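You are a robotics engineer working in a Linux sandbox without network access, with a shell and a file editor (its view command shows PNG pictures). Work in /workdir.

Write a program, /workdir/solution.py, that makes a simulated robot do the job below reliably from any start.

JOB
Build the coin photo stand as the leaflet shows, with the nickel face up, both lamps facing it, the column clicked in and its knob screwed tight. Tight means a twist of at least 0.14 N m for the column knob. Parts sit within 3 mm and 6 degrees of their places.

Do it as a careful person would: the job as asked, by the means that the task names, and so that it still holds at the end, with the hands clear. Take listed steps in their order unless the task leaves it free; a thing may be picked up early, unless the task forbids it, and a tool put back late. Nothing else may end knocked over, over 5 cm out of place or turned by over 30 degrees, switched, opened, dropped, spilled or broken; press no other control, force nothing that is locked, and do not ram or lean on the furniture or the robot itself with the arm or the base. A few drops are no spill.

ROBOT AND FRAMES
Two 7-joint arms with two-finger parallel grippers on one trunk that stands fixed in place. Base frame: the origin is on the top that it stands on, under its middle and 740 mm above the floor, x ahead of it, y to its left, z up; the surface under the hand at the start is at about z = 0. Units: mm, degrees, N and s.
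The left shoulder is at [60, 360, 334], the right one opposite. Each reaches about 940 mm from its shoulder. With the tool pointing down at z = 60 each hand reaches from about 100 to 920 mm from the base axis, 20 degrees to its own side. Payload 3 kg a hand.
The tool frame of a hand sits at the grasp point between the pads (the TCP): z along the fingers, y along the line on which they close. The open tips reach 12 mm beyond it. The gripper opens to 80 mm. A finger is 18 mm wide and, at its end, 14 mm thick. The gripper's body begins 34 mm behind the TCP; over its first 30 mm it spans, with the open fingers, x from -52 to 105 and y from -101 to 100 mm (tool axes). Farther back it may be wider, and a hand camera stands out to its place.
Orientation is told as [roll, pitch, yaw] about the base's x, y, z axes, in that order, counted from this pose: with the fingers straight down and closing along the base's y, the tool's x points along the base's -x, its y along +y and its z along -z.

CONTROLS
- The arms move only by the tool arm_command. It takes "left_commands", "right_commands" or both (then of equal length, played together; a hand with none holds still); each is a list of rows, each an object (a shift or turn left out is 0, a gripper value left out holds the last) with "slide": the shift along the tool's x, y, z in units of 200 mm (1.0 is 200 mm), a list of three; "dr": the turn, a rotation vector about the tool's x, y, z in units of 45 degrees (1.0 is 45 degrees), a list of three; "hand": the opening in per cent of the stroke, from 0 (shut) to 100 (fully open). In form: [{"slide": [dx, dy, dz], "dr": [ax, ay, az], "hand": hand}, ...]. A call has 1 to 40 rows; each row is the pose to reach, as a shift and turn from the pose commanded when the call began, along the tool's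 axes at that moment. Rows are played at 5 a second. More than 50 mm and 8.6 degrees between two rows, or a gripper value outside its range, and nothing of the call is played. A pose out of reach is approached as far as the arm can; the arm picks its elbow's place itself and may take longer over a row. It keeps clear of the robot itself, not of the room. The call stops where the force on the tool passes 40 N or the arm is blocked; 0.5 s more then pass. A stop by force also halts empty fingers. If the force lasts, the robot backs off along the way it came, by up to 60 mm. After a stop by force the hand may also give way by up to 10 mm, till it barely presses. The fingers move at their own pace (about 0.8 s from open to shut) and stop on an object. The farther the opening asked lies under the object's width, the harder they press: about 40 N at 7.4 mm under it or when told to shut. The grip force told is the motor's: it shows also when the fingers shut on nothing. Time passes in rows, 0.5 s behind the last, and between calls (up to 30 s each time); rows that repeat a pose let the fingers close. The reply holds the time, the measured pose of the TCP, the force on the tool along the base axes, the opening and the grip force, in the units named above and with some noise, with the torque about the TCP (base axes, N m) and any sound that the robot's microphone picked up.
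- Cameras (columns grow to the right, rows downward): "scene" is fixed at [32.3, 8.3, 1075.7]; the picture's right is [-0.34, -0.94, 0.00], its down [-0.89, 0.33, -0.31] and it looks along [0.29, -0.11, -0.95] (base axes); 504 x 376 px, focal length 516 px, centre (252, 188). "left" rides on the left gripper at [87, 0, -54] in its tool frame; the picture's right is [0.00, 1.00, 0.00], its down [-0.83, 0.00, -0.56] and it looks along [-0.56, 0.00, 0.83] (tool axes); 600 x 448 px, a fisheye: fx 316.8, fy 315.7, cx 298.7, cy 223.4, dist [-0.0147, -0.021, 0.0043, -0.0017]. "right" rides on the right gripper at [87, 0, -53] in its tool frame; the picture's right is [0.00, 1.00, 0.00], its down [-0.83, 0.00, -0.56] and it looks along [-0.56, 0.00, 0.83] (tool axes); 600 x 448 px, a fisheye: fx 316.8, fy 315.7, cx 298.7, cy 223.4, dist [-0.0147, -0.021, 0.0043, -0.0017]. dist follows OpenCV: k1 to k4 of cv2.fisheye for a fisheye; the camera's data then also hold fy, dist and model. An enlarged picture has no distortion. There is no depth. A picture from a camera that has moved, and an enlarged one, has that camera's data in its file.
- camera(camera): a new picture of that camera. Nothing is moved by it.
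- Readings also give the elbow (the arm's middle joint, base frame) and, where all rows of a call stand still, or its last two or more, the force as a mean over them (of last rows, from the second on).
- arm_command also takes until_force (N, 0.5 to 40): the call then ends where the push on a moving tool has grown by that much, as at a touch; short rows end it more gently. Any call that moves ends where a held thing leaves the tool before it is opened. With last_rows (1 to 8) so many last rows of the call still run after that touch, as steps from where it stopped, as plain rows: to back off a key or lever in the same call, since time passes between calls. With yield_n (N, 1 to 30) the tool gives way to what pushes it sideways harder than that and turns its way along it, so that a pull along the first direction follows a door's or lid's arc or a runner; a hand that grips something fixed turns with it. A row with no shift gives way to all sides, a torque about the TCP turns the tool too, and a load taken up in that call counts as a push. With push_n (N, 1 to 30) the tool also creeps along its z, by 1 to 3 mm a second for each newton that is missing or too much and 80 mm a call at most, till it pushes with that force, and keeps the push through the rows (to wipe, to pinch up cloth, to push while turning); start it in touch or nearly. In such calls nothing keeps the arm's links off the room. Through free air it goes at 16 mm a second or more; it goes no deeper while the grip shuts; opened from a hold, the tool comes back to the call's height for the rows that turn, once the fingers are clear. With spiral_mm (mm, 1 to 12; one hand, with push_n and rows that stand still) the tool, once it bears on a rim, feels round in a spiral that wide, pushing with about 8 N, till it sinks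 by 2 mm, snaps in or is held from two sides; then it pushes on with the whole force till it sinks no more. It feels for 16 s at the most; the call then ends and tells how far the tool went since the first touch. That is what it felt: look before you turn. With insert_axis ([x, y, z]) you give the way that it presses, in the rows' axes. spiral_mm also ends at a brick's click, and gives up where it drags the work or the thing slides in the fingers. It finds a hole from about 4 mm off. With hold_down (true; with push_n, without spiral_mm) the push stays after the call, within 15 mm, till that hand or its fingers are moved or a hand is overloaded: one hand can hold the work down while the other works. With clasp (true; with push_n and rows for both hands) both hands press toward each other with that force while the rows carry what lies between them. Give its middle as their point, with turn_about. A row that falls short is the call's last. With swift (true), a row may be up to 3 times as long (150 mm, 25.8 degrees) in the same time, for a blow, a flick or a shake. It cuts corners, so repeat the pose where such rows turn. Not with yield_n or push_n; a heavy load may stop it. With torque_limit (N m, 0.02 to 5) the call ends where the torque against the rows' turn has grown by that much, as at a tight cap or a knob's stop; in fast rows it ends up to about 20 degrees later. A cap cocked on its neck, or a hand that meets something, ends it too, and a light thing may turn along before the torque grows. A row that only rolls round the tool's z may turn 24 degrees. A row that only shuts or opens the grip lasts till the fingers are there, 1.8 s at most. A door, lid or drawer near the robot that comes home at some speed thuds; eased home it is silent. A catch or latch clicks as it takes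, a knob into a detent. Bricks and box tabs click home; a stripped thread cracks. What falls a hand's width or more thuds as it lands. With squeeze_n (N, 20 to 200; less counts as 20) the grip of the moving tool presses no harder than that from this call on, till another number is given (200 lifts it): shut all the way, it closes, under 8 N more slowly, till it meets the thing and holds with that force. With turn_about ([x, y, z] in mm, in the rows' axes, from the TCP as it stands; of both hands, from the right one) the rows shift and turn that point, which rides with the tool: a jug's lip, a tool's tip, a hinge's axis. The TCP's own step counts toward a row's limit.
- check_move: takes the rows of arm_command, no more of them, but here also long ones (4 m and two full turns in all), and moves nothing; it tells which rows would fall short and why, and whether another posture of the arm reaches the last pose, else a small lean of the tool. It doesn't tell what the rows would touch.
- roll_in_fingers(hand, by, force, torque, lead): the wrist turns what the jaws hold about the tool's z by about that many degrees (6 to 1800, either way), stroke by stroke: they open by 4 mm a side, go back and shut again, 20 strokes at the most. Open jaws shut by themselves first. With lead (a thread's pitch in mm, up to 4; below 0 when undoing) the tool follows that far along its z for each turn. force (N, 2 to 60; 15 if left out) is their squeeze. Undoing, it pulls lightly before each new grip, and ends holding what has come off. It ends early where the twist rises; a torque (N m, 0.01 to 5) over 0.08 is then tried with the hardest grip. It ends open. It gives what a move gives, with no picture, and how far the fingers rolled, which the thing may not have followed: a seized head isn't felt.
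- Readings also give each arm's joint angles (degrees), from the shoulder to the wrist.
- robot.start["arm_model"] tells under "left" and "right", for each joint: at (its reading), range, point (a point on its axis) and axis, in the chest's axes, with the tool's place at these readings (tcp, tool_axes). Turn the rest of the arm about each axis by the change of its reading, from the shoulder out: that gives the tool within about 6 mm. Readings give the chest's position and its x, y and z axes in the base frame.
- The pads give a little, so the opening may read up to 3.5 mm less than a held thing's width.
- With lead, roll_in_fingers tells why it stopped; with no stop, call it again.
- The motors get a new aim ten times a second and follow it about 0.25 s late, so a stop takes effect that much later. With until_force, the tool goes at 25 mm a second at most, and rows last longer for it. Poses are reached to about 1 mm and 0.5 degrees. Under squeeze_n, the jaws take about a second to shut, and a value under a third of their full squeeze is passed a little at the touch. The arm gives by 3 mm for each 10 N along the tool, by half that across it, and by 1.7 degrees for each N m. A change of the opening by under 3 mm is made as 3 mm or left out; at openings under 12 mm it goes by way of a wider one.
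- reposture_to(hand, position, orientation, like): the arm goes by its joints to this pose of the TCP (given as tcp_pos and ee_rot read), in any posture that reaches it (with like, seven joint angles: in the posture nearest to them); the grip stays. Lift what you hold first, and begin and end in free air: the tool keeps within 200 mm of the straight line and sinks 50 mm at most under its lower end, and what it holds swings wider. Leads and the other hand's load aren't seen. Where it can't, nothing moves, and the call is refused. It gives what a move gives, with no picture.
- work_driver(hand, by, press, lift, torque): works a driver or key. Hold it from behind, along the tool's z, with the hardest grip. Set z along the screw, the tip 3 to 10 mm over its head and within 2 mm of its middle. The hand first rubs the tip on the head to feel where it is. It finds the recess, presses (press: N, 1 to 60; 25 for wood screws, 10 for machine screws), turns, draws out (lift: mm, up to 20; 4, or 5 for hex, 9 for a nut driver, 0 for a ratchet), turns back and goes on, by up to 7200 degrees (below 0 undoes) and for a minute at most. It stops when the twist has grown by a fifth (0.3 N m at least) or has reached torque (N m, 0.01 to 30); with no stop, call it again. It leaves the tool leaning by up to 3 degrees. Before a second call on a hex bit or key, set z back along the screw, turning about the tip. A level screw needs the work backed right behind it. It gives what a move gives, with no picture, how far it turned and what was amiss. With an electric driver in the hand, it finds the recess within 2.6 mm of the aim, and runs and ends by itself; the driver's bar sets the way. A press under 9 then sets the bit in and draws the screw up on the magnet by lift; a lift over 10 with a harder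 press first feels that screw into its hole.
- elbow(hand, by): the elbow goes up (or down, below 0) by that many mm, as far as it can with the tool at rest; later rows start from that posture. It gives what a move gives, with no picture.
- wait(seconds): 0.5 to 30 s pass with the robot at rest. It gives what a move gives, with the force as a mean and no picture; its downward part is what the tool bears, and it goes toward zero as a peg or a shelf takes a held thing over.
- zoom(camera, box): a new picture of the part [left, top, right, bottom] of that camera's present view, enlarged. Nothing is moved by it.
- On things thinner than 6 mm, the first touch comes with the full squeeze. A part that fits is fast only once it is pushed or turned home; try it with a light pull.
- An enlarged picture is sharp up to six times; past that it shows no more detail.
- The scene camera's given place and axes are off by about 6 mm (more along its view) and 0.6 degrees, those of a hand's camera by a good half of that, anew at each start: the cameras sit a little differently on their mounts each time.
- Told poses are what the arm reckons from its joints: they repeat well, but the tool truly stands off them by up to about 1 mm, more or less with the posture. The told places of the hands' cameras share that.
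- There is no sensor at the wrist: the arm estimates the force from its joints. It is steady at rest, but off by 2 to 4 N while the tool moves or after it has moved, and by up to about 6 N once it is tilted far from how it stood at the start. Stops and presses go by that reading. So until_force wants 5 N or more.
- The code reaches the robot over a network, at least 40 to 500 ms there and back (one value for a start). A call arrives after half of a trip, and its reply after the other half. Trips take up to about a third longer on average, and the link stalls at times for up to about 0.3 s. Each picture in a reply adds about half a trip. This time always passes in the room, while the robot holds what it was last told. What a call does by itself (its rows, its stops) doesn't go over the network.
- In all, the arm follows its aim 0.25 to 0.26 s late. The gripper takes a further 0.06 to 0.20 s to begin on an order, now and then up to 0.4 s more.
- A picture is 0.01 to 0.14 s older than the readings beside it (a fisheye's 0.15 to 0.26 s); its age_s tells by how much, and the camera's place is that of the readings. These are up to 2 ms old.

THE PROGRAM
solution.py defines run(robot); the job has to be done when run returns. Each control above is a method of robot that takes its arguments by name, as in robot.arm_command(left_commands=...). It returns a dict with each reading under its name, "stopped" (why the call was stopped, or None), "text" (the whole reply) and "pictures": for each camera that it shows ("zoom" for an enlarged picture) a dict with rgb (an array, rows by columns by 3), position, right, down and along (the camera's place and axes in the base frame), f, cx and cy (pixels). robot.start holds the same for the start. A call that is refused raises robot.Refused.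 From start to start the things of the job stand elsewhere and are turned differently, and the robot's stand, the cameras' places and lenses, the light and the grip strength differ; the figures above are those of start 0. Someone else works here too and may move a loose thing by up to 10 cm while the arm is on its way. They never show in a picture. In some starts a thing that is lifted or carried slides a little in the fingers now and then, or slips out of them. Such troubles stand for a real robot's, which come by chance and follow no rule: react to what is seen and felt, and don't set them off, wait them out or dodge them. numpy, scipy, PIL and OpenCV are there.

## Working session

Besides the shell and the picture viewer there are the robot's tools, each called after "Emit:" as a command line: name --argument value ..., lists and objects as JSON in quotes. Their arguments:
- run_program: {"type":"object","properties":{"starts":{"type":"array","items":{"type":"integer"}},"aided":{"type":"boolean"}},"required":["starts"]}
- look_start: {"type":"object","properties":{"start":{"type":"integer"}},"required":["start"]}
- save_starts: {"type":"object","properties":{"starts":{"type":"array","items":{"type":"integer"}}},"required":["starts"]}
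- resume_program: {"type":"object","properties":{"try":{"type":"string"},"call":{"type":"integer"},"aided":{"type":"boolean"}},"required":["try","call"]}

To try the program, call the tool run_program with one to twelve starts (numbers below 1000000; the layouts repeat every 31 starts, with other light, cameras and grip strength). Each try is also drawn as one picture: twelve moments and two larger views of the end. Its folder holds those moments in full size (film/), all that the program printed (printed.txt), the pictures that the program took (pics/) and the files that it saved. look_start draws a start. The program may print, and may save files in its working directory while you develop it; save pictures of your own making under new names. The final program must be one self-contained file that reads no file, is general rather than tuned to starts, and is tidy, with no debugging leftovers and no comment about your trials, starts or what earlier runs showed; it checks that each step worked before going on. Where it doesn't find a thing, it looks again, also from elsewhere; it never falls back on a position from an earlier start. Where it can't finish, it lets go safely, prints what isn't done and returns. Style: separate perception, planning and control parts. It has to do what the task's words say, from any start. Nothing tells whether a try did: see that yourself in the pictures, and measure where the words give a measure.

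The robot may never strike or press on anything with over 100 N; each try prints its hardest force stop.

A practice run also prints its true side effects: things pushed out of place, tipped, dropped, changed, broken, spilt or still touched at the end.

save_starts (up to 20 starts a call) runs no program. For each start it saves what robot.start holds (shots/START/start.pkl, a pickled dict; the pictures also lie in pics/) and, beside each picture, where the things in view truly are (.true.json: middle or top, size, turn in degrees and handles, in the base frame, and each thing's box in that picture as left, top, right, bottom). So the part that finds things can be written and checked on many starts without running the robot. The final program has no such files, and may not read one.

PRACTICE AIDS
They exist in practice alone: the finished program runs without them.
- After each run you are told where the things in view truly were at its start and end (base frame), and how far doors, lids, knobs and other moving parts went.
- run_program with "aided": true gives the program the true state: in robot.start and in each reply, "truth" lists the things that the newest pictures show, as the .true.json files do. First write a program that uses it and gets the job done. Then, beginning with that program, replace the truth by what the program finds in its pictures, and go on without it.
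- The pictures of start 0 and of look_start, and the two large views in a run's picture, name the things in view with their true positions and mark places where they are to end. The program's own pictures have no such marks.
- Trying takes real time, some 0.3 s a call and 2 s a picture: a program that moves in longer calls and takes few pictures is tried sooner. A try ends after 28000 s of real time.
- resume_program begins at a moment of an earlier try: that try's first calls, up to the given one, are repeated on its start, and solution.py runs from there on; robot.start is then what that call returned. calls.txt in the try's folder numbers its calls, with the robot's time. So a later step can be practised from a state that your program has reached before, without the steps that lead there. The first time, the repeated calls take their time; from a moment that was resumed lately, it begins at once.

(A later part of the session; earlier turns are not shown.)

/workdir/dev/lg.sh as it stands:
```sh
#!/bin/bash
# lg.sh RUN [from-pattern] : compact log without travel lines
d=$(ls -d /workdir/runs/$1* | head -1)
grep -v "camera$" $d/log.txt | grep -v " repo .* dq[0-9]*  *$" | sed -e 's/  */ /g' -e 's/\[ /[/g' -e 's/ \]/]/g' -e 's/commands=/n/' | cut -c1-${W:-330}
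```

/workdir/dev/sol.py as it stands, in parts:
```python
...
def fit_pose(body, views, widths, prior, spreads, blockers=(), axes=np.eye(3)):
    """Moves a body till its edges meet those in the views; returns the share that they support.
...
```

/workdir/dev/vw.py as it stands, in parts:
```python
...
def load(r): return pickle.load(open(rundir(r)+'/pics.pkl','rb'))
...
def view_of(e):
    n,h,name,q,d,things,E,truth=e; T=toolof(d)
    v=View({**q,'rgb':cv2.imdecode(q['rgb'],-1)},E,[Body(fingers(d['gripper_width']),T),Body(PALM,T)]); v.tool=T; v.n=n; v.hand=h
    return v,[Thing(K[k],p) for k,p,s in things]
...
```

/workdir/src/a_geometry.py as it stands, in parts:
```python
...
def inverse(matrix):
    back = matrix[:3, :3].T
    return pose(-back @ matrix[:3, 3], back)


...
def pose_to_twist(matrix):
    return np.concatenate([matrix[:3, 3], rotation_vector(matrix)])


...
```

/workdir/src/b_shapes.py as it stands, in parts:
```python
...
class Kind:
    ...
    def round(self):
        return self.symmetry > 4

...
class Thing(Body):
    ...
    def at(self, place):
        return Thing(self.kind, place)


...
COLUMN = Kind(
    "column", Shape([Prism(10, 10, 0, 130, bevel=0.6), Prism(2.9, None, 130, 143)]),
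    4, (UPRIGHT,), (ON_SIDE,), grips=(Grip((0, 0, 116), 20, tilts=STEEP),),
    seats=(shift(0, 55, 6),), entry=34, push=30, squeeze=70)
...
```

```bash
cd /workdir && cat src/c_view.py; cat dev/vw.py
```

```text
# ======================================================================================
# Perception: pictures and edges
# ======================================================================================

# For each colour, against the table's wood: mean and spread of log(R/G), log(B/G), log brightness.
PALETTE = np.array([
    [(0.00, 0.01, -0.10), (0.06, 0.09, 0.40)], [(-0.42, 0.20, -0.70), (0.06, 0.06, 0.35)],
    [(-0.14, 0.20, -1.10), (0.09, 0.13, 0.38)], [(-0.20, 0.36, -0.05), (0.04, 0.05, 0.22)],
    [(-0.17, 0.25, 0.35), (0.06, 0.07, 0.25)], [(0.58, 0.18, -0.35), (0.20, 0.12, 0.45)],
    [(0.24, 0.35, -0.80), (0.12, 0.07, 0.30)], [(-0.45, 0.62, -0.50), (0.16, 0.15, 0.45)]], np.float32)
HEADINGS = 8


class View:
    """A picture from a hand camera, with the means to project into it and measure its edges."""

    def __init__(self, picture, mount_error, hand_bodies=()):
        self.rgb, self.mount_error = picture["rgb"], mount_error
        axes = np.array([picture["right"], picture["down"], picture["along"]]).T
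        self.told = pose(picture["position"], Rotation.from_matrix(axes).as_matrix())
        self.focal = np.array([picture["f"], picture.get("fy", picture["f"])])
        self.middle = np.array([picture["cx"], picture["cy"]]) - 0.5
        self.distortion = picture.get("dist")
        self.size = np.array(self.rgb.shape[1::-1])
        self.pyramid = [cv2.GaussianBlur(np.log(self.rgb.astype(np.float32) + 14), (0, 0), 0.6)]
        for _ in range(4):
            self.pyramid.append(cv2.pyrDown(self.pyramid[-1]))
        self.edge_maps = {}
        rows, columns = np.indices(self.rgb.shape[:2])
        self.clear = ~self.covered(hand_bodies)
        self.clear[:3] = self.clear[-3:] = self.clear[:, :3] = self.clear[:, -3:] = False
        if self.distortion is not None:
            self.clear[np.hypot(columns - self.middle[0], rows - self.middle[1]) > 0.97 * self.focal[0]] = False

    @property
    def pose(self):
        return self.told @ self.mount_error

    def covered(self, bodies):
        """The pixels that show any of these bodies."""
        mask = np.zeros((*self.rgb.shape[:2], 1), np.uint8)
        for body in bodies:
            for solid in body.shape.solids:
                pixels = self.project(transform(body.pose, solid.rims()))
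                cv2.fillConvexPoly(mask, cv2.convexHull(np.clip(pixels, -9e3, 9e3).astype(np.int32)), 1)
        return mask > 0

    @cached_property
    def colours(self):
        """For each pixel, how likely each colour is."""
        logs = np.log(cv2.GaussianBlur(self.rgb.astype(np.float32), (0, 0), 0.7) + 8)
        red, green, blue = np.moveaxis(logs, 2, 0)
        features = np.stack([red - green, blue - green, logs.mean(2)], 2)
        wooden = (abs(red - green - 0.3) < 0.19) & (abs(green - blue - 0.55) < 0.25) & (green > 4)
        features -= np.median(features[wooden], 0) if wooden.any() else 0
        misses = (((features[:, :, None] - PALETTE[:, 0]) / PALETTE[:, 1]) ** 2).sum(3)
        odds = (1 + misses / 8) ** -6 / np.sqrt(PALETTE[:, 1].prod(1))
        return odds / odds.sum(2, keepdims=True)

    def edge_map(self, reach):
        """For each pixel and heading, how well an edge shows within `reach` pixels."""
        if reach not in self.edge_maps:
            image = cv2.GaussianBlur(self.pyramid[0], (0, 0), 0.3 + reach / 5)
            dx, dy = (cv2.Sobel(image, -1, *order, scale=(1 + reach / 4) / 8) for order in ((1, 0), (0, 1)))
            angles = np.arange(HEADINGS, dtype=np.float32) * np.pi / HEADINGS
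            slopes = np.stack([((np.cos(a) * dy - np.sin(a) * dx) ** 2).sum(2) for a in angles], 2)
            strongest = slopes.max(2, keepdims=True)
            shown = (slopes / (strongest + 1e-9)) ** 3 * strongest / (strongest + 0.07 ** 2)
            shown = cv2.dilate(shown, cv2.getStructuringElement(cv2.MORPH_ELLIPSE, (reach | 1,) * 2))
            self.edge_maps[reach] = cv2.GaussianBlur(shown, (0, 0), reach / 3)
        return self.edge_maps[reach]

    def sample(self, layers, pixels, layer):
        columns, rows = (np.minimum(np.maximum(pixels[..., axis] + 0.5, 0), self.size[axis] - 1).astype(int)
                         for axis in (0, 1))
        return layers[rows, columns, layer]

    def project(self, points):
        camera = self.pose
        local = (points - camera[:3, 3]) @ camera[:3, :3]
        radius = np.hypot(local[..., 0], local[..., 1]) + 1e-9
        angle = np.arctan2(radius, local[..., 2])
        if self.distortion is None:
            stretch = np.tan(np.minimum(angle, 1.5))
        else:
            square, (k1, k2, k3, k4) = np.minimum(angle, 1.2) ** 2, self.distortion
            stretch = angle * (1 + square * (k1 + square * (k2 + square * (k3 + square * k4))))
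        return self.middle + self.focal * local[..., :2] * (stretch / radius)[..., None]

    def visible(self, points, blockers=()):
        """Which points are in the picture and hidden neither by the hand nor by the blockers."""
        seen, eye = self.sample(self.clear, self.project(points), 0), self.pose[:3, 3]
        ways = unit(points - eye)
        for body in blockers:
            to_body = body.centre - eye
            near = seen & ((ways @ to_body) ** 2 > to_body @ to_body - body.shape.radius ** 2)
            if near.any():
                seen[near] = ~body.hides(points[near], eye)
        return seen

    def edge_points(self, body, blockers=()):
        """A body's visible edge points and their directions, in the body's own frame."""
        points, tangents = body.shape.edges(transform(inverse(body.pose), self.pose[:3, 3]))
        seen = self.visible(transform(body.pose, points), blockers)
        return points[seen], tangents[seen]

    def find_edges(self, points, tangents, width):
        """Looks across each expected edge for a real one within about `width` mm.

        Returns the direction of the search, the distance found along it, how well an edge
        shows there (0 to 1) and the size of a pixel in mm.
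        """
        across = unit(cross(points - self.pose[:3, 3], tangents))
        pixels = self.project(points)
        along = unit(self.project(points + 0.1 * tangents) - pixels)
        normal = along[:, ::-1] * (1, -1)
        scale = np.sum((self.project(points + 0.1 * across) - pixels) * normal, axis=1) / 0.1
        normal, scale = normal * np.sign(scale)[:, None], np.abs(scale) + 1e-6
        width_px = max(width * np.median(scale), 0.8)
        step = max(0.8, width_px / 4)
        level = min(int(np.log2(step / 0.8)), len(self.pyramid) - 1)
        steps = np.arange(-int(2.5 * width_px / step) - 2, int(2.5 * width_px / step) + 3) * step
        profile = 0
        for slide in np.arange(-2, 3) * 1.3 * step:
            grid = (pixels + slide * along)[:, None] + steps[:, None] * normal[:, None]
            profile = profile + cv2.remap(self.pyramid[level], (grid / 2 ** level).astype(np.float32),
                                          None, cv2.INTER_LINEAR, borderMode=cv2.BORDER_REPLICATE)
        slope = length(profile[:, 2:] - profile[:, :-2]) / 5
        before, peak, after = slope[:, :-2], slope[:, 1:-1], slope[:, 2:]
        is_peak = (peak > before) & (peak >= after)
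        bend = np.where(is_peak, before - 2 * peak + after, -1)
        where = steps[2:-2] + is_peak * step * (before - after) / (2 * bend)
        weights = is_peak * peak ** 2 / (peak ** 2 + 0.12 ** 2) * np.exp(-(where / width_px) ** 2 / 2)
        offsets = (weights ** 2 * where).sum(1) / ((weights ** 2).sum(1) + 1e-9) / scale
        return across, offsets, weights.max(1), 1 / scale


def edge_equations(view, body, edges, width, frame):
    """The normal equations for the twist, in `frame`, that brings a body onto a view's edges."""
    points, tangents = transform(body.pose, edges[0]), edges[1] @ body.pose[:3, :3].T
    if len(points) == 0:
        return np.zeros((0, 6)), np.zeros(0), np.zeros(0), np.zeros(0)
    across, offsets, strength, pixel = view.find_edges(points, tangents, width)
    across = across @ frame[:3, :3]
    lever = np.radians(cross(transform(inverse(frame), points), across))
    weights = strength / (0.3 ** 2 + (0.6 * pixel) ** 2 + (0.5 * width) ** 2) / 4
    return np.hstack([across, lever]), offsets, weights, strength


def fit_pose(body, views, widths, prior, spreads, blockers=(), axes=np.eye(3)):
    """Moves a body till its edges meet those in the views; returns the share that they support.

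    `prior` is the expected pose and `spreads` how far it may be off, along and about `axes`.
    """
    stiffness = np.diag(1 / np.square(spreads))
    if body.kind.round:
        stiffness[3:, 3:] += 100 * np.outer(prior[:3, 2] @ axes, prior[:3, 2] @ axes)
    strengths = [np.zeros(0)]
    for width in widths:
        edges = [view.edge_points(body, blockers) for view in views]
        for _ in range(3):
            frame = pose(body.centre, axes)
            back = pose_to_twist(inverse(frame) @ prior @ inverse(body.pose) @ frame)
            matrix, vector, strengths = stiffness.copy(), stiffness @ back, [np.zeros(0)]
            for view, seen in zip(views, edges):
                rows, offsets, weights, strength = edge_equations(view, body, seen, width, frame)
                matrix += rows.T @ (rows * weights[:, None])
                vector += rows.T @ (offsets * weights)
                strengths.append(strength)
            twist = np.linalg.solve(matrix, vector)
            body.pose = frame @ twist_to_pose(twist) @ inverse(frame) @ body.pose
            if np.abs(twist).max() < 0.04 * width:
                break
    strengths = np.concatenate(strengths)
    return strengths.sum() / (len(strengths) + 10)


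def calibrate(base, views, widths, blockers=()):
    """Finds how the cameras sit on their mounts, and the base's pose, from views of the base."""
    errors = list({id(view.mount_error): view.mount_error for view in views}.values())
    spreads = np.concatenate([(50, 50, 0.3, 0.05, 0.05, 20), *[(3, 3, 6, 0.4, 0.4, 0.4)] * len(errors)])
    stiffness = 1 / np.square(spreads)
    for width in np.repeat(widths, 2):
        frame = pose(base.centre)
        level = pose(base.pose[:3, 3] * (1, 1, 0), (align(base.pose[:3, 2], Z) @ base.pose)[:3, :3])
        back = [pose_to_twist(inverse(frame) @ level @ inverse(base.pose) @ frame)]
        back += [-pose_to_twist(error) for error in errors]
        matrix, vector = np.diag(stiffness), stiffness * np.concatenate(back)
        for view in views:
            edges = view.edge_points(base, blockers)
            rows, offsets, weights, _ = edge_equations(view, base, edges, width, frame)
            own = -edge_equations(view, base, edges, width, view.pose)[0]
            rows = np.hstack([rows, *(own * (error is view.mount_error) for error in errors)])
            matrix += rows.T @ (rows * weights[:, None])
            vector += rows.T @ (offsets * weights)
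        first, *others = np.linalg.solve(matrix, vector).reshape(-1, 6)
        base.pose = frame @ twist_to_pose(first) @ inverse(frame) @ base.pose
        for error, twist in zip(errors, others):
            error[:] = error @ twist_to_pose(twist)
from common import *
K={k.name:k for k in NAMES.values()}
def rundir(r): return glob.glob(f'/workdir/runs/{r}*')[0] if '_' not in r else f'/workdir/runs/{r}'
def load(r): return pickle.load(open(rundir(r)+'/pics.pkl','rb'))
def toolof(d): return pose(d['tcp_pos'],Rotation.from_euler('xyz',d['ee_rot'],degrees=True).as_matrix())@DOWN
def view_of(e):
    n,h,name,q,d,things,E,truth=e; T=toolof(d)
    v=View({**q,'rgb':cv2.imdecode(q['rgb'],-1)},E,[Body(fingers(d['gripper_width']),T),Body(PALM,T)]); v.tool=T; v.n=n; v.hand=h
    return v,[Thing(K[k],p) for k,p,s in things]
if __name__=='__main__':
    P={e[0]:e for e in load(sys.argv[1])}; ims=[]; raw='raw' in sys.argv
    for n in [int(a) for a in sys.argv[2:] if a.isdigit()]:
        v,th=view_of(P[n]); im=v.rgb.copy() if raw else draw(v,th,th)
        if im.shape[0]!=600: im=np.pad(im,((0,600-im.shape[0]),(0,0),(0,0)))
        cv2.putText(im,str(n),(5,20),0,.7,(255,255,0),2); ims.append(im)
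    sheet(ims,min(3,len(ims)),(600,600) if len(ims)<4 else (500,500),'m.png')
def world_at_end(r):
    th,wall,post=pickle.load(open(rundir(r)+'/world.pkl','rb')); w=World(); w.unexplored=[]; w.wall=wall; w.postures=post
    for k,p,s in th:
        t=Thing(K[k],p); t.seat=None if s is None else min(t.kind.seats,key=lambda x:np.abs(x-s).sum()); w.things.append(t)
    return w
```

```bash
cd /workdir/dev && export OMP_NUM_THREADS=1 && python vw.py 016_start1 297 298 304 305 326 327
```

```text
(no output)
```

View /workdir/dev/m.png

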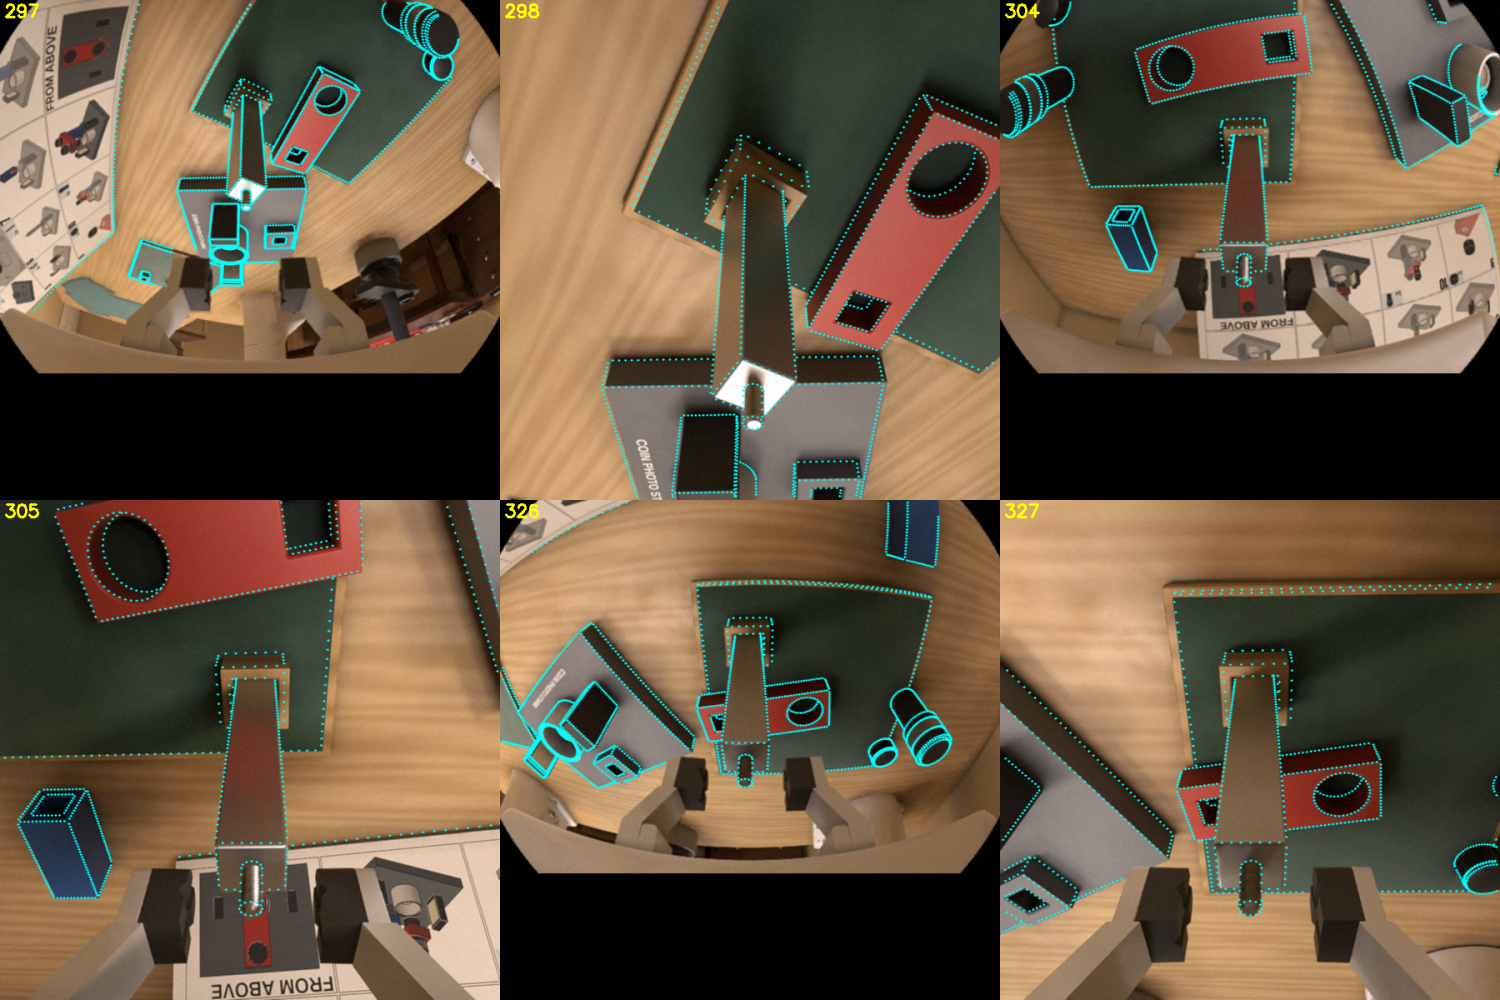

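```bash
cd /workdir/dev && export OMP_NUM_THREADS=1 && cat > t3.py <<'E'
from vw import *
P={e[0]:e for e in load('016_start1')}
for ns in ((304,305),(326,327)):
    vs=[view_of(P[n])[0] for n in ns]; th=view_of(P[ns[0]])[1]
    c=[t for t in th if t.kind is COLUMN][0]; bl=[t.bulk for t in th if t is not c]
    for widths in ((3,),(1.8,),(1,),(0.6,),(3,1.8),(3,1.8,1,.6),(1.8,1,.6)):
        t=c.at(c.pose); s=fit_pose(t,vs,widths,c.pose,(20,20,4,10,10,20),bl); print(widths,round(s,2),np.round(t.centre-c.centre,2),np.round(pose_to_twist(inverse(c.pose)@t.pose),1))
    t=c.at(c.pose); s=fit_pose(t,vs,(1.8,1,.6),c.pose,(20,20,.2,.05,.05,20),bl); print('flat',round(s,2),np.round(t.centre-c.centre,2))
E
python t3.py; cat ../src/a_geometry.py
```

```text
(3,) 0.76 [-14.24   1.26  -0.63] [-34.4   2.5   2.3   1.6  16.4   2. ]
(1.8,) 0.82 [-1.9   0.19 -1.25] [-7.5  0.5 -1.   0.4  4.5  1.7]
(1,) 0.78 [-0.02  0.13 -1.25] [-3.2  0.4 -1.2  0.3  2.6  1.6]
(0.6,) 0.74 [ 0.72  0.13 -0.44] [-0.2  0.3 -0.4  0.2  0.7  1.9]
(3, 1.8) 0.61 [-14.91   1.75  -2.17] [-39.2   3.5   2.1   2.3  19.8   3.6]
(3, 1.8, 1, 0.6) 0.39 [-13.17   1.28  -5.05] [-38.6   2.2  -0.4   1.9  20.8   5.2]
(1.8, 1, 0.6) 0.72 [ 0.37  0.1  -1.1 ] [-2.8  0.5 -1.   0.3  2.5  1.4]
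flat 0.74 [ 1.26 -0.05  0.  ]
(3,) 0.82 [14.25 -0.83  1.24] [-30.4   2.    3.1   1.4  13.    3.2]
(1.8,) 0.84 [ 3.21 -0.16 -0.13] [-7.4  0.5 -0.   0.4  3.3  2.7]
(1,) 0.81 [ 1.74 -0.1  -0.85] [-5.   0.4 -0.8  0.3  2.6  2.1]
(0.6,) 0.75 [ 0.9  -0.03 -0.67] [-2.8  0.2 -0.6  0.2  1.5  2. ]
(3, 1.8) 0.62 [14.66 -1.38 -1.68] [-36.4   3.    1.7   2.2  17.6   5.1]
(3, 1.8, 1, 0.6) 0.43 [13.15 -0.75 -3.92] [-36.5   1.9   0.    1.4  19.1   2.7]
(1.8, 1, 0.6) 0.73 [ 1.51  0.03 -0.86] [-4.4  0.1 -0.8  0.1  2.3  1.9]
flat 0.75 [0.13 0.13 0.02]
"""Builds the coin photo stand from its leaflet with two arms and their hand cameras.

The file has five parts: geometry, the shapes of the things, perception, planning and control.
Lengths are in mm, angles in degrees, poses are 4 x 4 matrices in the robot's base frame.
"""
import itertools
from contextlib import suppress
from dataclasses import dataclass
from functools import cached_property, lru_cache
from typing import NamedTuple

import cv2
import numpy as np
from scipy import ndimage
from scipy.spatial.transform import Rotation

# ======================================================================================
# Geometry
# ======================================================================================

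X, Y, Z = np.eye(3)


def pose(position=(0, 0, 0), rotation=np.eye(3)):
    matrix = np.eye(4)
    matrix[:3, :3], matrix[:3, 3] = rotation, position
    return matrix


def shift(x=0.0, y=0.0, z=0.0):
    return pose((x, y, z))


def turn(axis, degrees=1.0):
    return pose(rotation=cv2.Rodrigues(np.radians(degrees) * np.asarray(axis, float))[0])


def inverse(matrix):
    back = matrix[:3, :3].T
    return pose(-back @ matrix[:3, 3], back)


def transform(matrix, points):
    return points @ matrix[:3, :3].T + matrix[:3, 3]


def length(vectors):
    return np.sqrt(np.einsum("...i,...i", vectors, vectors))


def unit(vectors):
    return vectors / (length(vectors)[..., None] + 1e-12)


def cross(a, b):
    return a[..., [1, 2, 0]] * b[..., [2, 0, 1]] - a[..., [2, 0, 1]] * b[..., [1, 2, 0]]


def rotation_vector(matrix):
    return Rotation.from_matrix(matrix[:3, :3]).as_rotvec(degrees=True)


def angle_between(a, b):
    return np.degrees(np.arccos(np.clip(np.sum(unit(a) * unit(b), axis=-1), -1, 1)))


def twist_to_pose(twist):
    """The motion given by a shift and a rotation vector."""
    return shift(*twist[:3]) @ turn(twist[3:])


def pose_to_twist(matrix):
    return np.concatenate([matrix[:3, 3], rotation_vector(matrix)])


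def align(start, goal):
    """The smallest rotation that takes one direction into another."""
    return turn(unit(cross(start, goal)), angle_between(start, goal))


def about(point, motion):
    """A motion that is carried out round a point instead of round the origin."""
    return pose(point) @ motion @ pose(-np.asarray(point))


class Prism(NamedTuple):
    """An upright box with half sizes a and b or, without b, a cylinder of radius a."""
    a: float
    b: float | None
    z0: float
    z1: float
    x: float = 0.0
    y: float = 0.0
    bevel: float = 0.0
    colours: tuple = ()

    def outline(self, step, inset=0.0):
        """Points round the cross-section and the tangents there."""
        if self.b is None:
            count = max(12, int(2 * np.pi * self.a / step))
            angles = np.linspace(0, 2 * np.pi, count, endpoint=False)
            radial = np.stack([np.cos(angles), np.sin(angles), 0 * angles], 1)
            return (self.a - inset) * radial + (self.x, self.y, 0), cross(Z, radial)
        points, tangents = [], []
        for out, reach, along, half in ((X, self.a, Y, self.b), (Y, self.b, X, self.a)):
            steps = spread(-half + 1, half - 1, step)[:, None] * along + (self.x, self.y, 0)
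            points += [steps + side * (reach - inset) * out for side in (1, -1)]
            tangents += [np.broadcast_to(along, steps.shape)] * 2
        return np.concatenate(points), np.concatenate(tangents)

    def corners(self, inset=0.0):
        """The corners of the cross-section; for a cylinder, points round it."""
        if self.b is None:
            return self.outline(self.a / 3, inset)[0]
        signs = np.array([(1, 1, 0), (-1, 1, 0), (-1, -1, 0), (1, -1, 0)])
        return signs * (self.a - inset, self.b - inset, 0) + (self.x, self.y, 0)

    def vertices(self):
        return np.concatenate([self.corners() + z * Z for z in (self.z0, self.z1)])

    def rims(self):
        """Points along the borders of both ends."""
        ring = np.concatenate([self.corners(), self.outline(15)[0]])
        return np.concatenate([ring + z * Z for z in (self.z0, self.z1)])

    def surface(self, step):
        """Points on the faces, about a step apart and clear of the edges."""
        ring = self.outline(step)[0]
        sides = [ring + z * Z for z in spread(self.z0, self.z1, step)]
        ends = np.array([(self.x + x, self.y + y, z) for z in (self.z0, self.z1)
                         for x in spread(-self.a, self.a, step)
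                         for y in spread(-(self.b or self.a), self.b or self.a, step)])
        return np.concatenate([*sides, ends[self.distance(ends) < 0.01]])

    def distance(self, points):
        """The signed distance of points from the prism."""
        x, y = np.abs(points[..., 0] - self.x), np.abs(points[..., 1] - self.y)
        dz = np.maximum(self.z0 - points[..., 2], points[..., 2] - self.z1)
        gaps = (np.hypot(x, y) - self.a, dz) if self.b is None else (x - self.a, y - self.b, dz)
        outside = np.sqrt(sum(np.maximum(gap, 0) ** 2 for gap in gaps))
        return outside + np.minimum(np.maximum.reduce(gaps), 0)

    def chord(self, points, eye):
        """How much of the line from each point to an eye lies inside, as a fraction."""
        x, y, z = (points - (self.x, self.y, (self.z0 + self.z1) / 2)).T
        dx, dy, dz = (eye - points + 1e-7).T
        spans = [(-z / dz, (self.z1 - self.z0) / 2 / abs(dz))]
        if self.b is None:
            square = dx * dx + dy * dy
            middle = -(x * dx + y * dy) / square
            rest = middle * middle - (x * x + y * y - self.a ** 2) / square
            spans.append((middle, np.sqrt(np.maximum(rest, 0))))
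        else:
            spans += [(-x / dx, self.a / abs(dx)), (-y / dy, self.b / abs(dy))]
        enter, leave = 0, 1
        for middle, half in spans:
            enter, leave = np.maximum(enter, middle - half), np.minimum(leave, middle + half)
        return np.maximum(leave - enter, 0)


def spread(low, high, step):
    """Evenly spaced values between two limits, about a step apart."""
    count = max(2, round((high - low) / step))
    return low + (np.arange(count) + 0.5) * (high - low) / count


class Shape:
    """A rigid shape: solid prisms less holes."""

    def __init__(self, solids, holes=(), step=2.5):
        self.solids, self.holes, self.step = solids, holes, step
        self.vertices = np.concatenate([solid.vertices() for solid in solids])
        self.low, self.high = self.vertices.min(0), self.vertices.max(0)
        self.centre = (self.low + self.high) / 2
        self.radius = length(self.vertices - self.centre).max()

    @cached_property
    def lines(self):
        lines = [line for solid in self.solids for line in self._outer_edges(solid)]
        lines += [line for hole in self.holes for line in self._inner_edges(hole)]
        return [np.concatenate(column) for column in zip(*lines)]

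    @cached_property
    def skin(self):
        """Points on the faces and, for each, the index of its solid."""
        points = [solid.surface(2 * self.step) for solid in self.solids]
        owners = np.concatenate([np.full(len(some), index) for index, some in enumerate(points)])
        points = np.concatenate(points)
        keep = np.ones(len(points), bool)
        for hole in self.holes:
            keep &= (hole.distance(points) > 0.5) | (owners > 0) & (points[:, 2] < hole.z1 - 1)
        return points[keep], owners[keep]

    def _outer_edges(self, solid):
        """For each edge of a solid: its sharp corner, the middle of its bevel, its direction."""
        inset = solid.bevel / 2
        sharp, tangents = solid.outline(self.step)
        blunt = solid.outline(self.step, inset)[0]
        lines = [(sharp + z * Z, blunt + (z + way * inset) * Z, tangents)
                 for z, way in ((solid.z0, 1), (solid.z1, -1))]
        if solid.b is not None:
            heights = spread(solid.z0 + 1, solid.z1 - 1, self.step)[:, None] * Z
            lines += [(corner + heights, inner + heights, np.broadcast_to(Z, heights.shape))
                      for corner, inner in zip(solid.corners(), solid.corners(inset))]
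        return lines

    def _inner_edges(self, hole):
        """The edges of a hole: its floor and the foot of the bevel round its mouth."""
        wall, tangents = hole.outline(self.step)
        return [(wall + hole.z0 * Z, wall + hole.z0 * Z, tangents),
                (wall + hole.z1 * Z, wall + (hole.z1 - hole.bevel) * Z, tangents)]

    def edges(self, eye):
        """The edge points that can be seen from an eye, and the edges' directions there."""
        lines = [self.lines]
        for solid in self.solids:
            to_eye = eye[:2] - (solid.x, solid.y)
            if solid.b is None and np.hypot(*to_eye) > solid.a:
                heights = spread(solid.z0 + 1, solid.z1 - 1, self.step)[:, None] * Z
                swing = np.arccos(solid.a / np.hypot(*to_eye))
                for angle in np.arctan2(to_eye[1], to_eye[0]) + (swing * np.array([1, -1])):
                    side = heights + (solid.x + solid.a * np.cos(angle),
                                      solid.y + solid.a * np.sin(angle), 0)
                    lines.append((side, side, np.broadcast_to(Z, side.shape)))
        sharp, blunt, tangents = (np.concatenate(column) for column in zip(*lines))
        seen = ~self.hides(sharp, eye)
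        return blunt[seen], tangents[seen]

    def hides(self, points, eye, thickness=0.5):
        inside = sum(solid.chord(points, eye) for solid in self.solids)
        inside = inside - sum(hole.chord(points, eye) for hole in self.holes)
        return inside * length(eye - points) > thickness

    def distance(self, points):
        """The signed distance from the shape with its holes filled."""
        return np.minimum.reduce([solid.distance(points) for solid in self.solids])


@dataclass(eq=False)
class Body:
    """A shape at a place."""
    shape: Shape
    pose: np.ndarray

    @property
    def centre(self):
        return transform(self.pose, self.shape.centre)

    def distance(self, points):
        return self.shape.distance(transform(inverse(self.pose), points))

    def hides(self, points, eye, thickness=0.5):
        back = inverse(self.pose)
        return self.shape.hides(transform(back, points), transform(back, eye), thickness)
```

```bash
cd /workdir && W=200 dev/lg.sh 016_start2 | grep -E "SETBACK|==|REFUSED|plan|found|inspect" | uniq | tail -n +14 | head -120
```

```text
 # == coin stage 0
 # inspect 0.75 [-0.63 1.18 0.21]
 # plan right 2.94 tilts 0.0 0.08 seat
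 # inspect 0.75 [0.56 0.4 -0.01]
 # == nickel capsule 0
 # inspect 0.82 [-0.92 1.54 0.21]
 # plan right 5.62 tilts 0.0 0.07 seat
 # inspect 0.8 [0.02 0.23 -0.02]
 # == diffuser tube 0
 # inspect 0.89 [0.77 1.26 0.05]
 # plan right 1.05 tilts 0.01 0.07 seat
 # inspect 0.84 [-0.18 0.58 -0.06]
 # == lamp 0
 # inspect 0.69 [0.43 -0.08 -0.14]
 # plan left 1.13 tilts 0.02 0.04 seat
 # inspect 0.69 [0.06 -0.3 -0.13]
 # == lamp 0
 # inspect 0.68 [0.01 -0.42 0.12]
 # plan left 16.51 tilts 60.0 30.03 seat
 # inspect 0.79 [0.03 0.68 0.01]
 # == column 0
 # inspect 0.69 [-0.05 -0.36 0.12]
 # plan left 3.1 tilts 0.0 0.04 seat
 # inspect 0.44 [12.26 -0.8 -3.41]
 # SETBACK the column is not where it was
 # == column 1
 # found column 0.79 [403.22 -169.07 78.6] [0. 0. 1.]
 # inspect 0.67 [-0.1 -0.21 0.87]
 # plan left 3.1 tilts 0.0 0.04 seat
 # inspect 0.39 [-11.04 0.31 -2.54]
 # SETBACK the column is not where it was
 # == column 2
 # found column 0.79 [403.44 -168.91 78.89] [-0. 0. 1.]
 # inspect 0.68 [0.06 -0.19 0.58]
 # plan left 3.11 tilts 0.01 0.04 seat
 # inspect 0.42 [0.26 10.74 -3.06]
 # SETBACK the column is not where it was
 # == column 3
 # found column 0.79 [403.26 -169.26 78.82] [0. -0. 1.]
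 # inspect 0.76 [0.14 0.96 0.58]
 # plan right 2.4 tilts 0.02 0.04 seat
 # inspect 0.55 [1.42 -7.3 -3.7]
 # SETBACK the column is not where it was
 # == column 4
 # found column 0.82 [403.47 -169.18 79.12] [-0. 0. 1.]
 # inspect 0.75 [-0.2 0.67 0.35]
 # plan right 3.74 tilts 15.01 15.02 seat
 # inspect 0.43 [-15.99 0.36 -3.64]
 # SETBACK the column is not where it was
 # == column 5
 # found column 0.82 [403.67 -169.2 79.24] [-0. 0. 1.]
 # inspect 0.74 [-0.26 0.69 0.23]
 # plan right 3.73 tilts 15.01 15.02 seat
 # inspect 0.54 [4.05 0.1 -1.15]
 # == spacer 0
 # inspect 0.66 [-1.05 0.2 -0.4]
 # plan left 5.43 tilts 0.01 0.05 seat
 # inspect 0.73 [0.23 -0.34 0.06]
 # SETBACK the spacer doesn't go in
 # == spacer 1
 # inspect 0.71 [1.08 0.18 -0.17]
 # plan left 5.4 tilts 0.01 0.01 seat
 # inspect 0.71 [0.05 -0.46 0.1]
 # == camera arm 0
 # inspect 0.79 [0.49 0.26 -0.64]
 # plan left 2.86 tilts 0.0 0.29 seat
 # inspect 0.73 [-0.51 -8.52 -6.97]
 # SETBACK the camera arm is not where it was
 # == camera arm 1
 # found camera arm 1.02 [327.01 -201.62 18.38] [0.02 0. 1.]
 # inspect 0.8 [-0.27 0.78 -0.5]
 # plan left 4.6 tilts 0.01 0.29 seat
 # inspect 0.73 [0.07 -9.71 -6.96]
 # SETBACK the camera arm is not where it was
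 # == camera arm 2
 # found camera arm 1.02 [326.77 -201.61 18.22] [0.02 0. 1.]
 # inspect 0.8 [-0.21 0.7 -0.31]
 # plan left 4.86 tilts 0.01 0.29 seat
 # inspect 0.74 [0.42 -8.92 -7.02]
 # SETBACK the camera arm is not where it was
 # == camera arm 3
 # found camera arm 1.02 [327.08 -201.57 18.25] [0.02 0. 1.]
 # inspect 0.8 [-0.23 0.69 -0.46]
 # plan left 5.37 tilts 14.98 15.55 seat
 # inspect 0.77 [0.02 -7.38 -8.38]
 # SETBACK the camera arm is not where it was
 # == camera arm 4
 # found camera arm 1.02 [326.95 -201.46 18.47] [0.01 0. 1.]
 # inspect 0.8 [-0.1 0.71 -0.6]
 # plan left 5.52 tilts 0.01 0.29 seat
 # inspect 0.75 [0.1 -8.56 -7.08]
 # SETBACK the camera arm is not where it was
 # == camera arm 5
 # found camera arm 1.02 [327. -201.47 18.34] [0.02 0. 1.]
 # inspect 0.79 [-0.21 0.56 -0.54]
 # plan left 6.41 tilts 14.98 15.55 seat
 # inspect 0.76 [0.27 -6.91 -8.66]
 # SETBACK the camera arm is not where it was
 # == camera arm 6
 # found camera arm 1.02 [326.98 -201.59 18.62] [0.02 0. 1.]
 # inspect 0.79 [-0.18 0.73 -0.82]
 # plan left 6.63 tilts 0.02 0.29 seat
 # inspect 0.73 [-0.03 -9.58 -7.01]
 # SETBACK the camera arm is not where it was
 # == camera arm 7
 # found camera arm 1.02 [326.85 -201.52 18.54] [0.02 0. 1.]
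 # inspect 0.8 [0.07 0.72 -0.73]
 # plan left 6.9 tilts 0.02 0.29 seat
 # inspect 0.74 [-0.12 -9.15 -6.84]
 # SETBACK the camera arm is not where it was
 # == camera arm 8
 # found camera arm 1.01 [326.93 -201.62 18.41] [0.02 0. 1.]
 # inspect 0.79 [-0.21 0.88 -0.59]
 # plan left 7.35 tilts 14.99 15.55 seat
 # inspect 0.77 [0.22 -7.35 -8.72]
 # SETBACK the camera arm is not where it was
 # == camera arm 9
 # found camera arm 1.02 [326.98 -201.59 18.64] [0.02 0. 1.]
 # inspect 0.79 [-0.27 0.75 -0.8]
 # plan left 7.53 tilts 0.02 0.29 seat
```

```bash
cd /workdir && grep -n -B4 "inspect 0.73 \[-0.51" runs/016_start2/log.txt | cut -c1-150;  W=250 dev/lg.sh 016_start2 | awk '/== spacer 0/{f=1} /== spacer 1/{f=0} f' | grep -v repo | uniq | cut -c1-250 | sed 's/head pan.*//' | head -80
```

```text
620-597 t985 arm_ l commands=1 [ 303.3 -201.9  149.4] [  0. -12.   0.] w 57.1 g 0.1 F [-0.6  1.7  0.6] M [-0.17  0.03  0.02]   
621-598 t987 repo l  [ 315.5 -192.5  100.2] [  4.  -4. -47.] w 57.1 g 0.1 F [-1.9  0.7  0.9] M [-0.01 -0.2  -0.01] dq1  
622-599 t990 repo l  [ 328.4 -179.2   52.4] [  0.  -0. -92.] w 57.1 g 0.1 F [-0.9  3.   0.6] M [-0.2  -0.15  0.1 ] dq0  
623-601 camera
624:   # inspect 0.73 [-0.51 -8.52 -6.97]
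 # == spacer 0
 # inspect 0.66 [-1.05 0.2 -0.4]
 # plan left 5.43 tilts 0.01 0.05 seat
426 t716 arm_ l n1 [284.1 -169. 159.9] [0. -12. 180.] w 45.1 g 0.0 F [0.8 2.9 -0.3] M [-0.17 0.15 0.06] 
 # inspect 0.73 [0.23 -0.34 0.06]
431 t722 arm_ l n1 [272.1 -169. 109.7] [0. 0. -157.] w 45.1 g 0.1 F [-0.8 1.8 1.4] M [-0.15 -0.08 0.17] 
432 t724 arm_ l n5 il_force=10 [272. -169.2 85.] [0. 0. -157.] w 45.1 g 0.0 F [0.3 1.7 1.8] M [-0.08 0.12 0.14] 
433 t726 arm_ l n4 queeze_n=40.0 [271.9 -169. 84.5] [0. 0. -157.] w 31.4 g 25.9 F [0.3 1.6 1.7] M [-0.1 0.1 0.13] 
434 t728 arm_ l n6 [272. -168.9 114.6] [0. 0. -157.] w 31.4 g 25.8 F [-0.8 2.5 -2.3] M [-0.18 -0.02 -0.19] 
435 t729 arm_ l n1 [271.8 -168.6 144.1] [-0. 0. -157.] w 31.4 g 25.4 F [-0.2 2.1 -1.6] M [-0.13 0.02 -0.07] 
 # held 0.83 [-1.16 0.6 0.95 0.48 0.84 -0.2]
 # base 0.56 [-0.2 -0.27 -0.84 0.04 -0.05 0.03]
443 t743 arm_ l n4 [283.1 77.4 222.7] [0. -1. 38.] w 31.4 g 25.7 F [-0.4 2.2 1.] M [-0.1 0.03 0.15] 
 # held 0.85 [0.29 0.25 0.14 0.09 -0.05 -0.14]
 # base 0.56 [-0.12 0.02 -0.05 0.01 0.01 0.01]
448 t748 arm_ l n1 [282.4 77.5 219.] [0. -1. 38.] w 31.4 g 25.8 F [-1.1 2.6 1.2] M [-0.1 -0.05 0.11] 
 # miss [0.33 -0.18 -0.]
449 t750 arm_ l n9 il_force=9 [283.4 77.6 201.3] [1. -1. 38.] w 31.4 g 26.1 F [1.4 4. 1.] M [-0.16 -0.23 0.16] 
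450 t753 arm_ l n23 il_force=11 [284. 77.5 176.9] [0. -1. 38.] w 31.4 g 26.2 F [3.2 4.3 0.8] M [-0.08 -0.05 0.07] STOP 
 # down [0.99 -0.65 59.01 -0.08 -0.18 -0.01]
 # gap [0.99 -0.65 59.01 -0.08 -0.18 -0.01]
452 t757 arm_ l n8 push_n=14 [284.1 77.7 168.3] [1. -1. 38.] w 31.4 g 26.0 F [1.5 7.3 9.1] M [-0.07 0.15 0.31] 
 # gap [0.78 -0.42 50.41 0.03 0.12 -0.01]
 # held 0.83 [-0.23 -0.15 -0.04 -0.12 -0.67 -0.08]
 # base 0.63 [0.16 -0.02 0.09 0.01 0. 0.02]
 # gap [1.92 -0.4 49.96 0.14 -0.56 0.06]
457 t764 arm_ l n8 push_n=20.0 [284.3 78.1 147.3] [0. -1. 38.] w 31.4 g 25.8 F [6.4 8.5 6.6] M [0. -0.13 0.28] 
 # gap [2.46 -0.35 29.47 0.04 -0.66 0.06]
458 t768 arm_ l n18 [283. 77.1 235.] [1. -1. 38.] w 31.4 g 26.0 F [-0.2 3.1 -2.3] M [-0.16 0.04 -0.24] 
 # held 0.83 [0.19 -0.41 2.4 -0.25 0.54 0.01]
 # base 0.55 [-0.39 -0.2 -0.06 -0.01 -0.01 0.08]
463 t774 arm_ l n3 [281.7 76.6 224.2] [1. -1. 38.] w 31.4 g 26.3 F [0.7 3. -0.4] M [-0.21 0.16 0.19] 
 # held 0.84 [0.04 0.19 0.32 -0.04 -0.02 0.02]
 # base 0.55 [-0.02 0.28 -0.07 0.01 0.01 -0.03]
468 t779 arm_ l n1 [281.6 76.7 219.8] [0. -1. 38.] w 31.4 g 25.7 F [0.2 2.1 -0.9] M [-0.2 -0.01 0.16] 
 # miss [0.83 0.73 -0.]
469 t781 arm_ l n9 il_force=9 [281.6 76.7 214.2] [0. -1. 38.] w 31.4 g 26.3 F [-0.3 1.7 -0.3] M [-0.18 -0.09 0.21] STOP 
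 # down [-1.09 -0.19 93.66 -0.08 -0.14 -0.15]
 # gap [-1.09 -0.19 93.66 -0.08 -0.14 -0.15]
471 t785 arm_ l n8 push_n=14 [281.9 76.4 214.2] [0. -1. 38.] w 31.4 g 25.8 F [-1.7 3.1 11.7] M [-0.04 -0.12 0.22] 
 # gap [-1.04 -0.61 93.66 -0.08 -0.14 -0.05]
 # held 0.85 [-0.15 -0.1 -0.09 -0. -0.19 -0.04]
 # base 0.56 [0.24 -0.08 0.09 -0.01 0. -0.02]
 # gap [-0.63 -0.71 93.75 -0.08 -0.33 -0.01]
476 t798 arm_ l n8 push_n=14 piral_mm=3 [284.8 79.9 128.] [-1. 2. 38.] w 31.4 g 26.3 F [-0.8 1.7 -0.4] M [0.05 -0.13 0.22] the left tool went since the first touch: [2.8, 3.6, -86.0]
 # gap [0.57 -0.72 7.57 -0.77 1.97 0.]
477 t804 arm_ l n23 [285. 80.2 239.2] [-1. 2. 38.] w 31.4 g 25.7 F [0.1 1. -2.8] M [-0.04 -0.01 -0.15] 
 # held 0.84 [-0.07 0.29 -0.31 -0.08 -0.72 0.02]
 # base 0.55 [-0.12 0.02 -0.03 -0. -0. -0.01]
482 t809 arm_ l n3 [283.2 78.1 225.4] [-0. 1. 38.] w 31.4 g 25.9 F [-1.1 2.3 1.] M [-0.18 0. 0.21] 
 # held 0.85 [0. -0.1 -0.24 -0.02 -0.04 -0.]
 # base 0.55 [0.14 0.17 0.12 -0.01 -0. -0.02]
487 t814 arm_ l n1 [283. 78.1 221.] [-0. 1. 38.] w 31.4 g 25.5 F [-0.7 1.9 1.4] M [-0.18 -0.05 0.22] 
 # miss [-0.08 0.09 -0.]
488 t816 arm_ l n9 il_force=9 [283.8 78.2 211.9] [-0. 0. 38.] w 31.4 g 25.9 F [-0.9 1.8 0.9] M [-0.14 -0.1 0.19] STOP 
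 # down [0.94 -0.63 91.92 -0.16 0.22 -0.07]
 # gap [0.94 -0.63 91.92 -0.16 0.22 -0.07]
490 t820 arm_ l n8 push_n=14 [283.8 78.1 190.9] [0. 0. 38.] w 31.4 g 26.2 F [0.1 3.6 0.2] M [-0.34 -0.07 0.18] 
 # gap [1.07 -0.48 70.83 -0.06 0.12 0.03]
 # held 0.85 [0.15 -0.1 0.12 -0.06 -0.28 0.01]
 # base 0.6 [0.02 -0.12 -0.03 0.02 0.01 0.]
 # gap [1.37 -0.56 70.71 -0.1 -0.17 0.02]
495 t827 arm_ l n8 push_n=20.0 [283.9 78.3 163.6] [-0. 1. 38.] w 31.4 g 25.8 F [1.6 7.5 5.3] M [-0.33 -0.16 0.3] 
 # gap [1.37 -0.54 43.41 -0.1 -0.07 0.12]
496 t831 arm_ l n16 [283.1 78.5 236.6] [0. 1. 38.] w 31.4 g 26.1 F [-0.7 3.1 -2.9] M [-0.27 -0.06 -0.14] 
 # SETBACK the spacer doesn't go in
```

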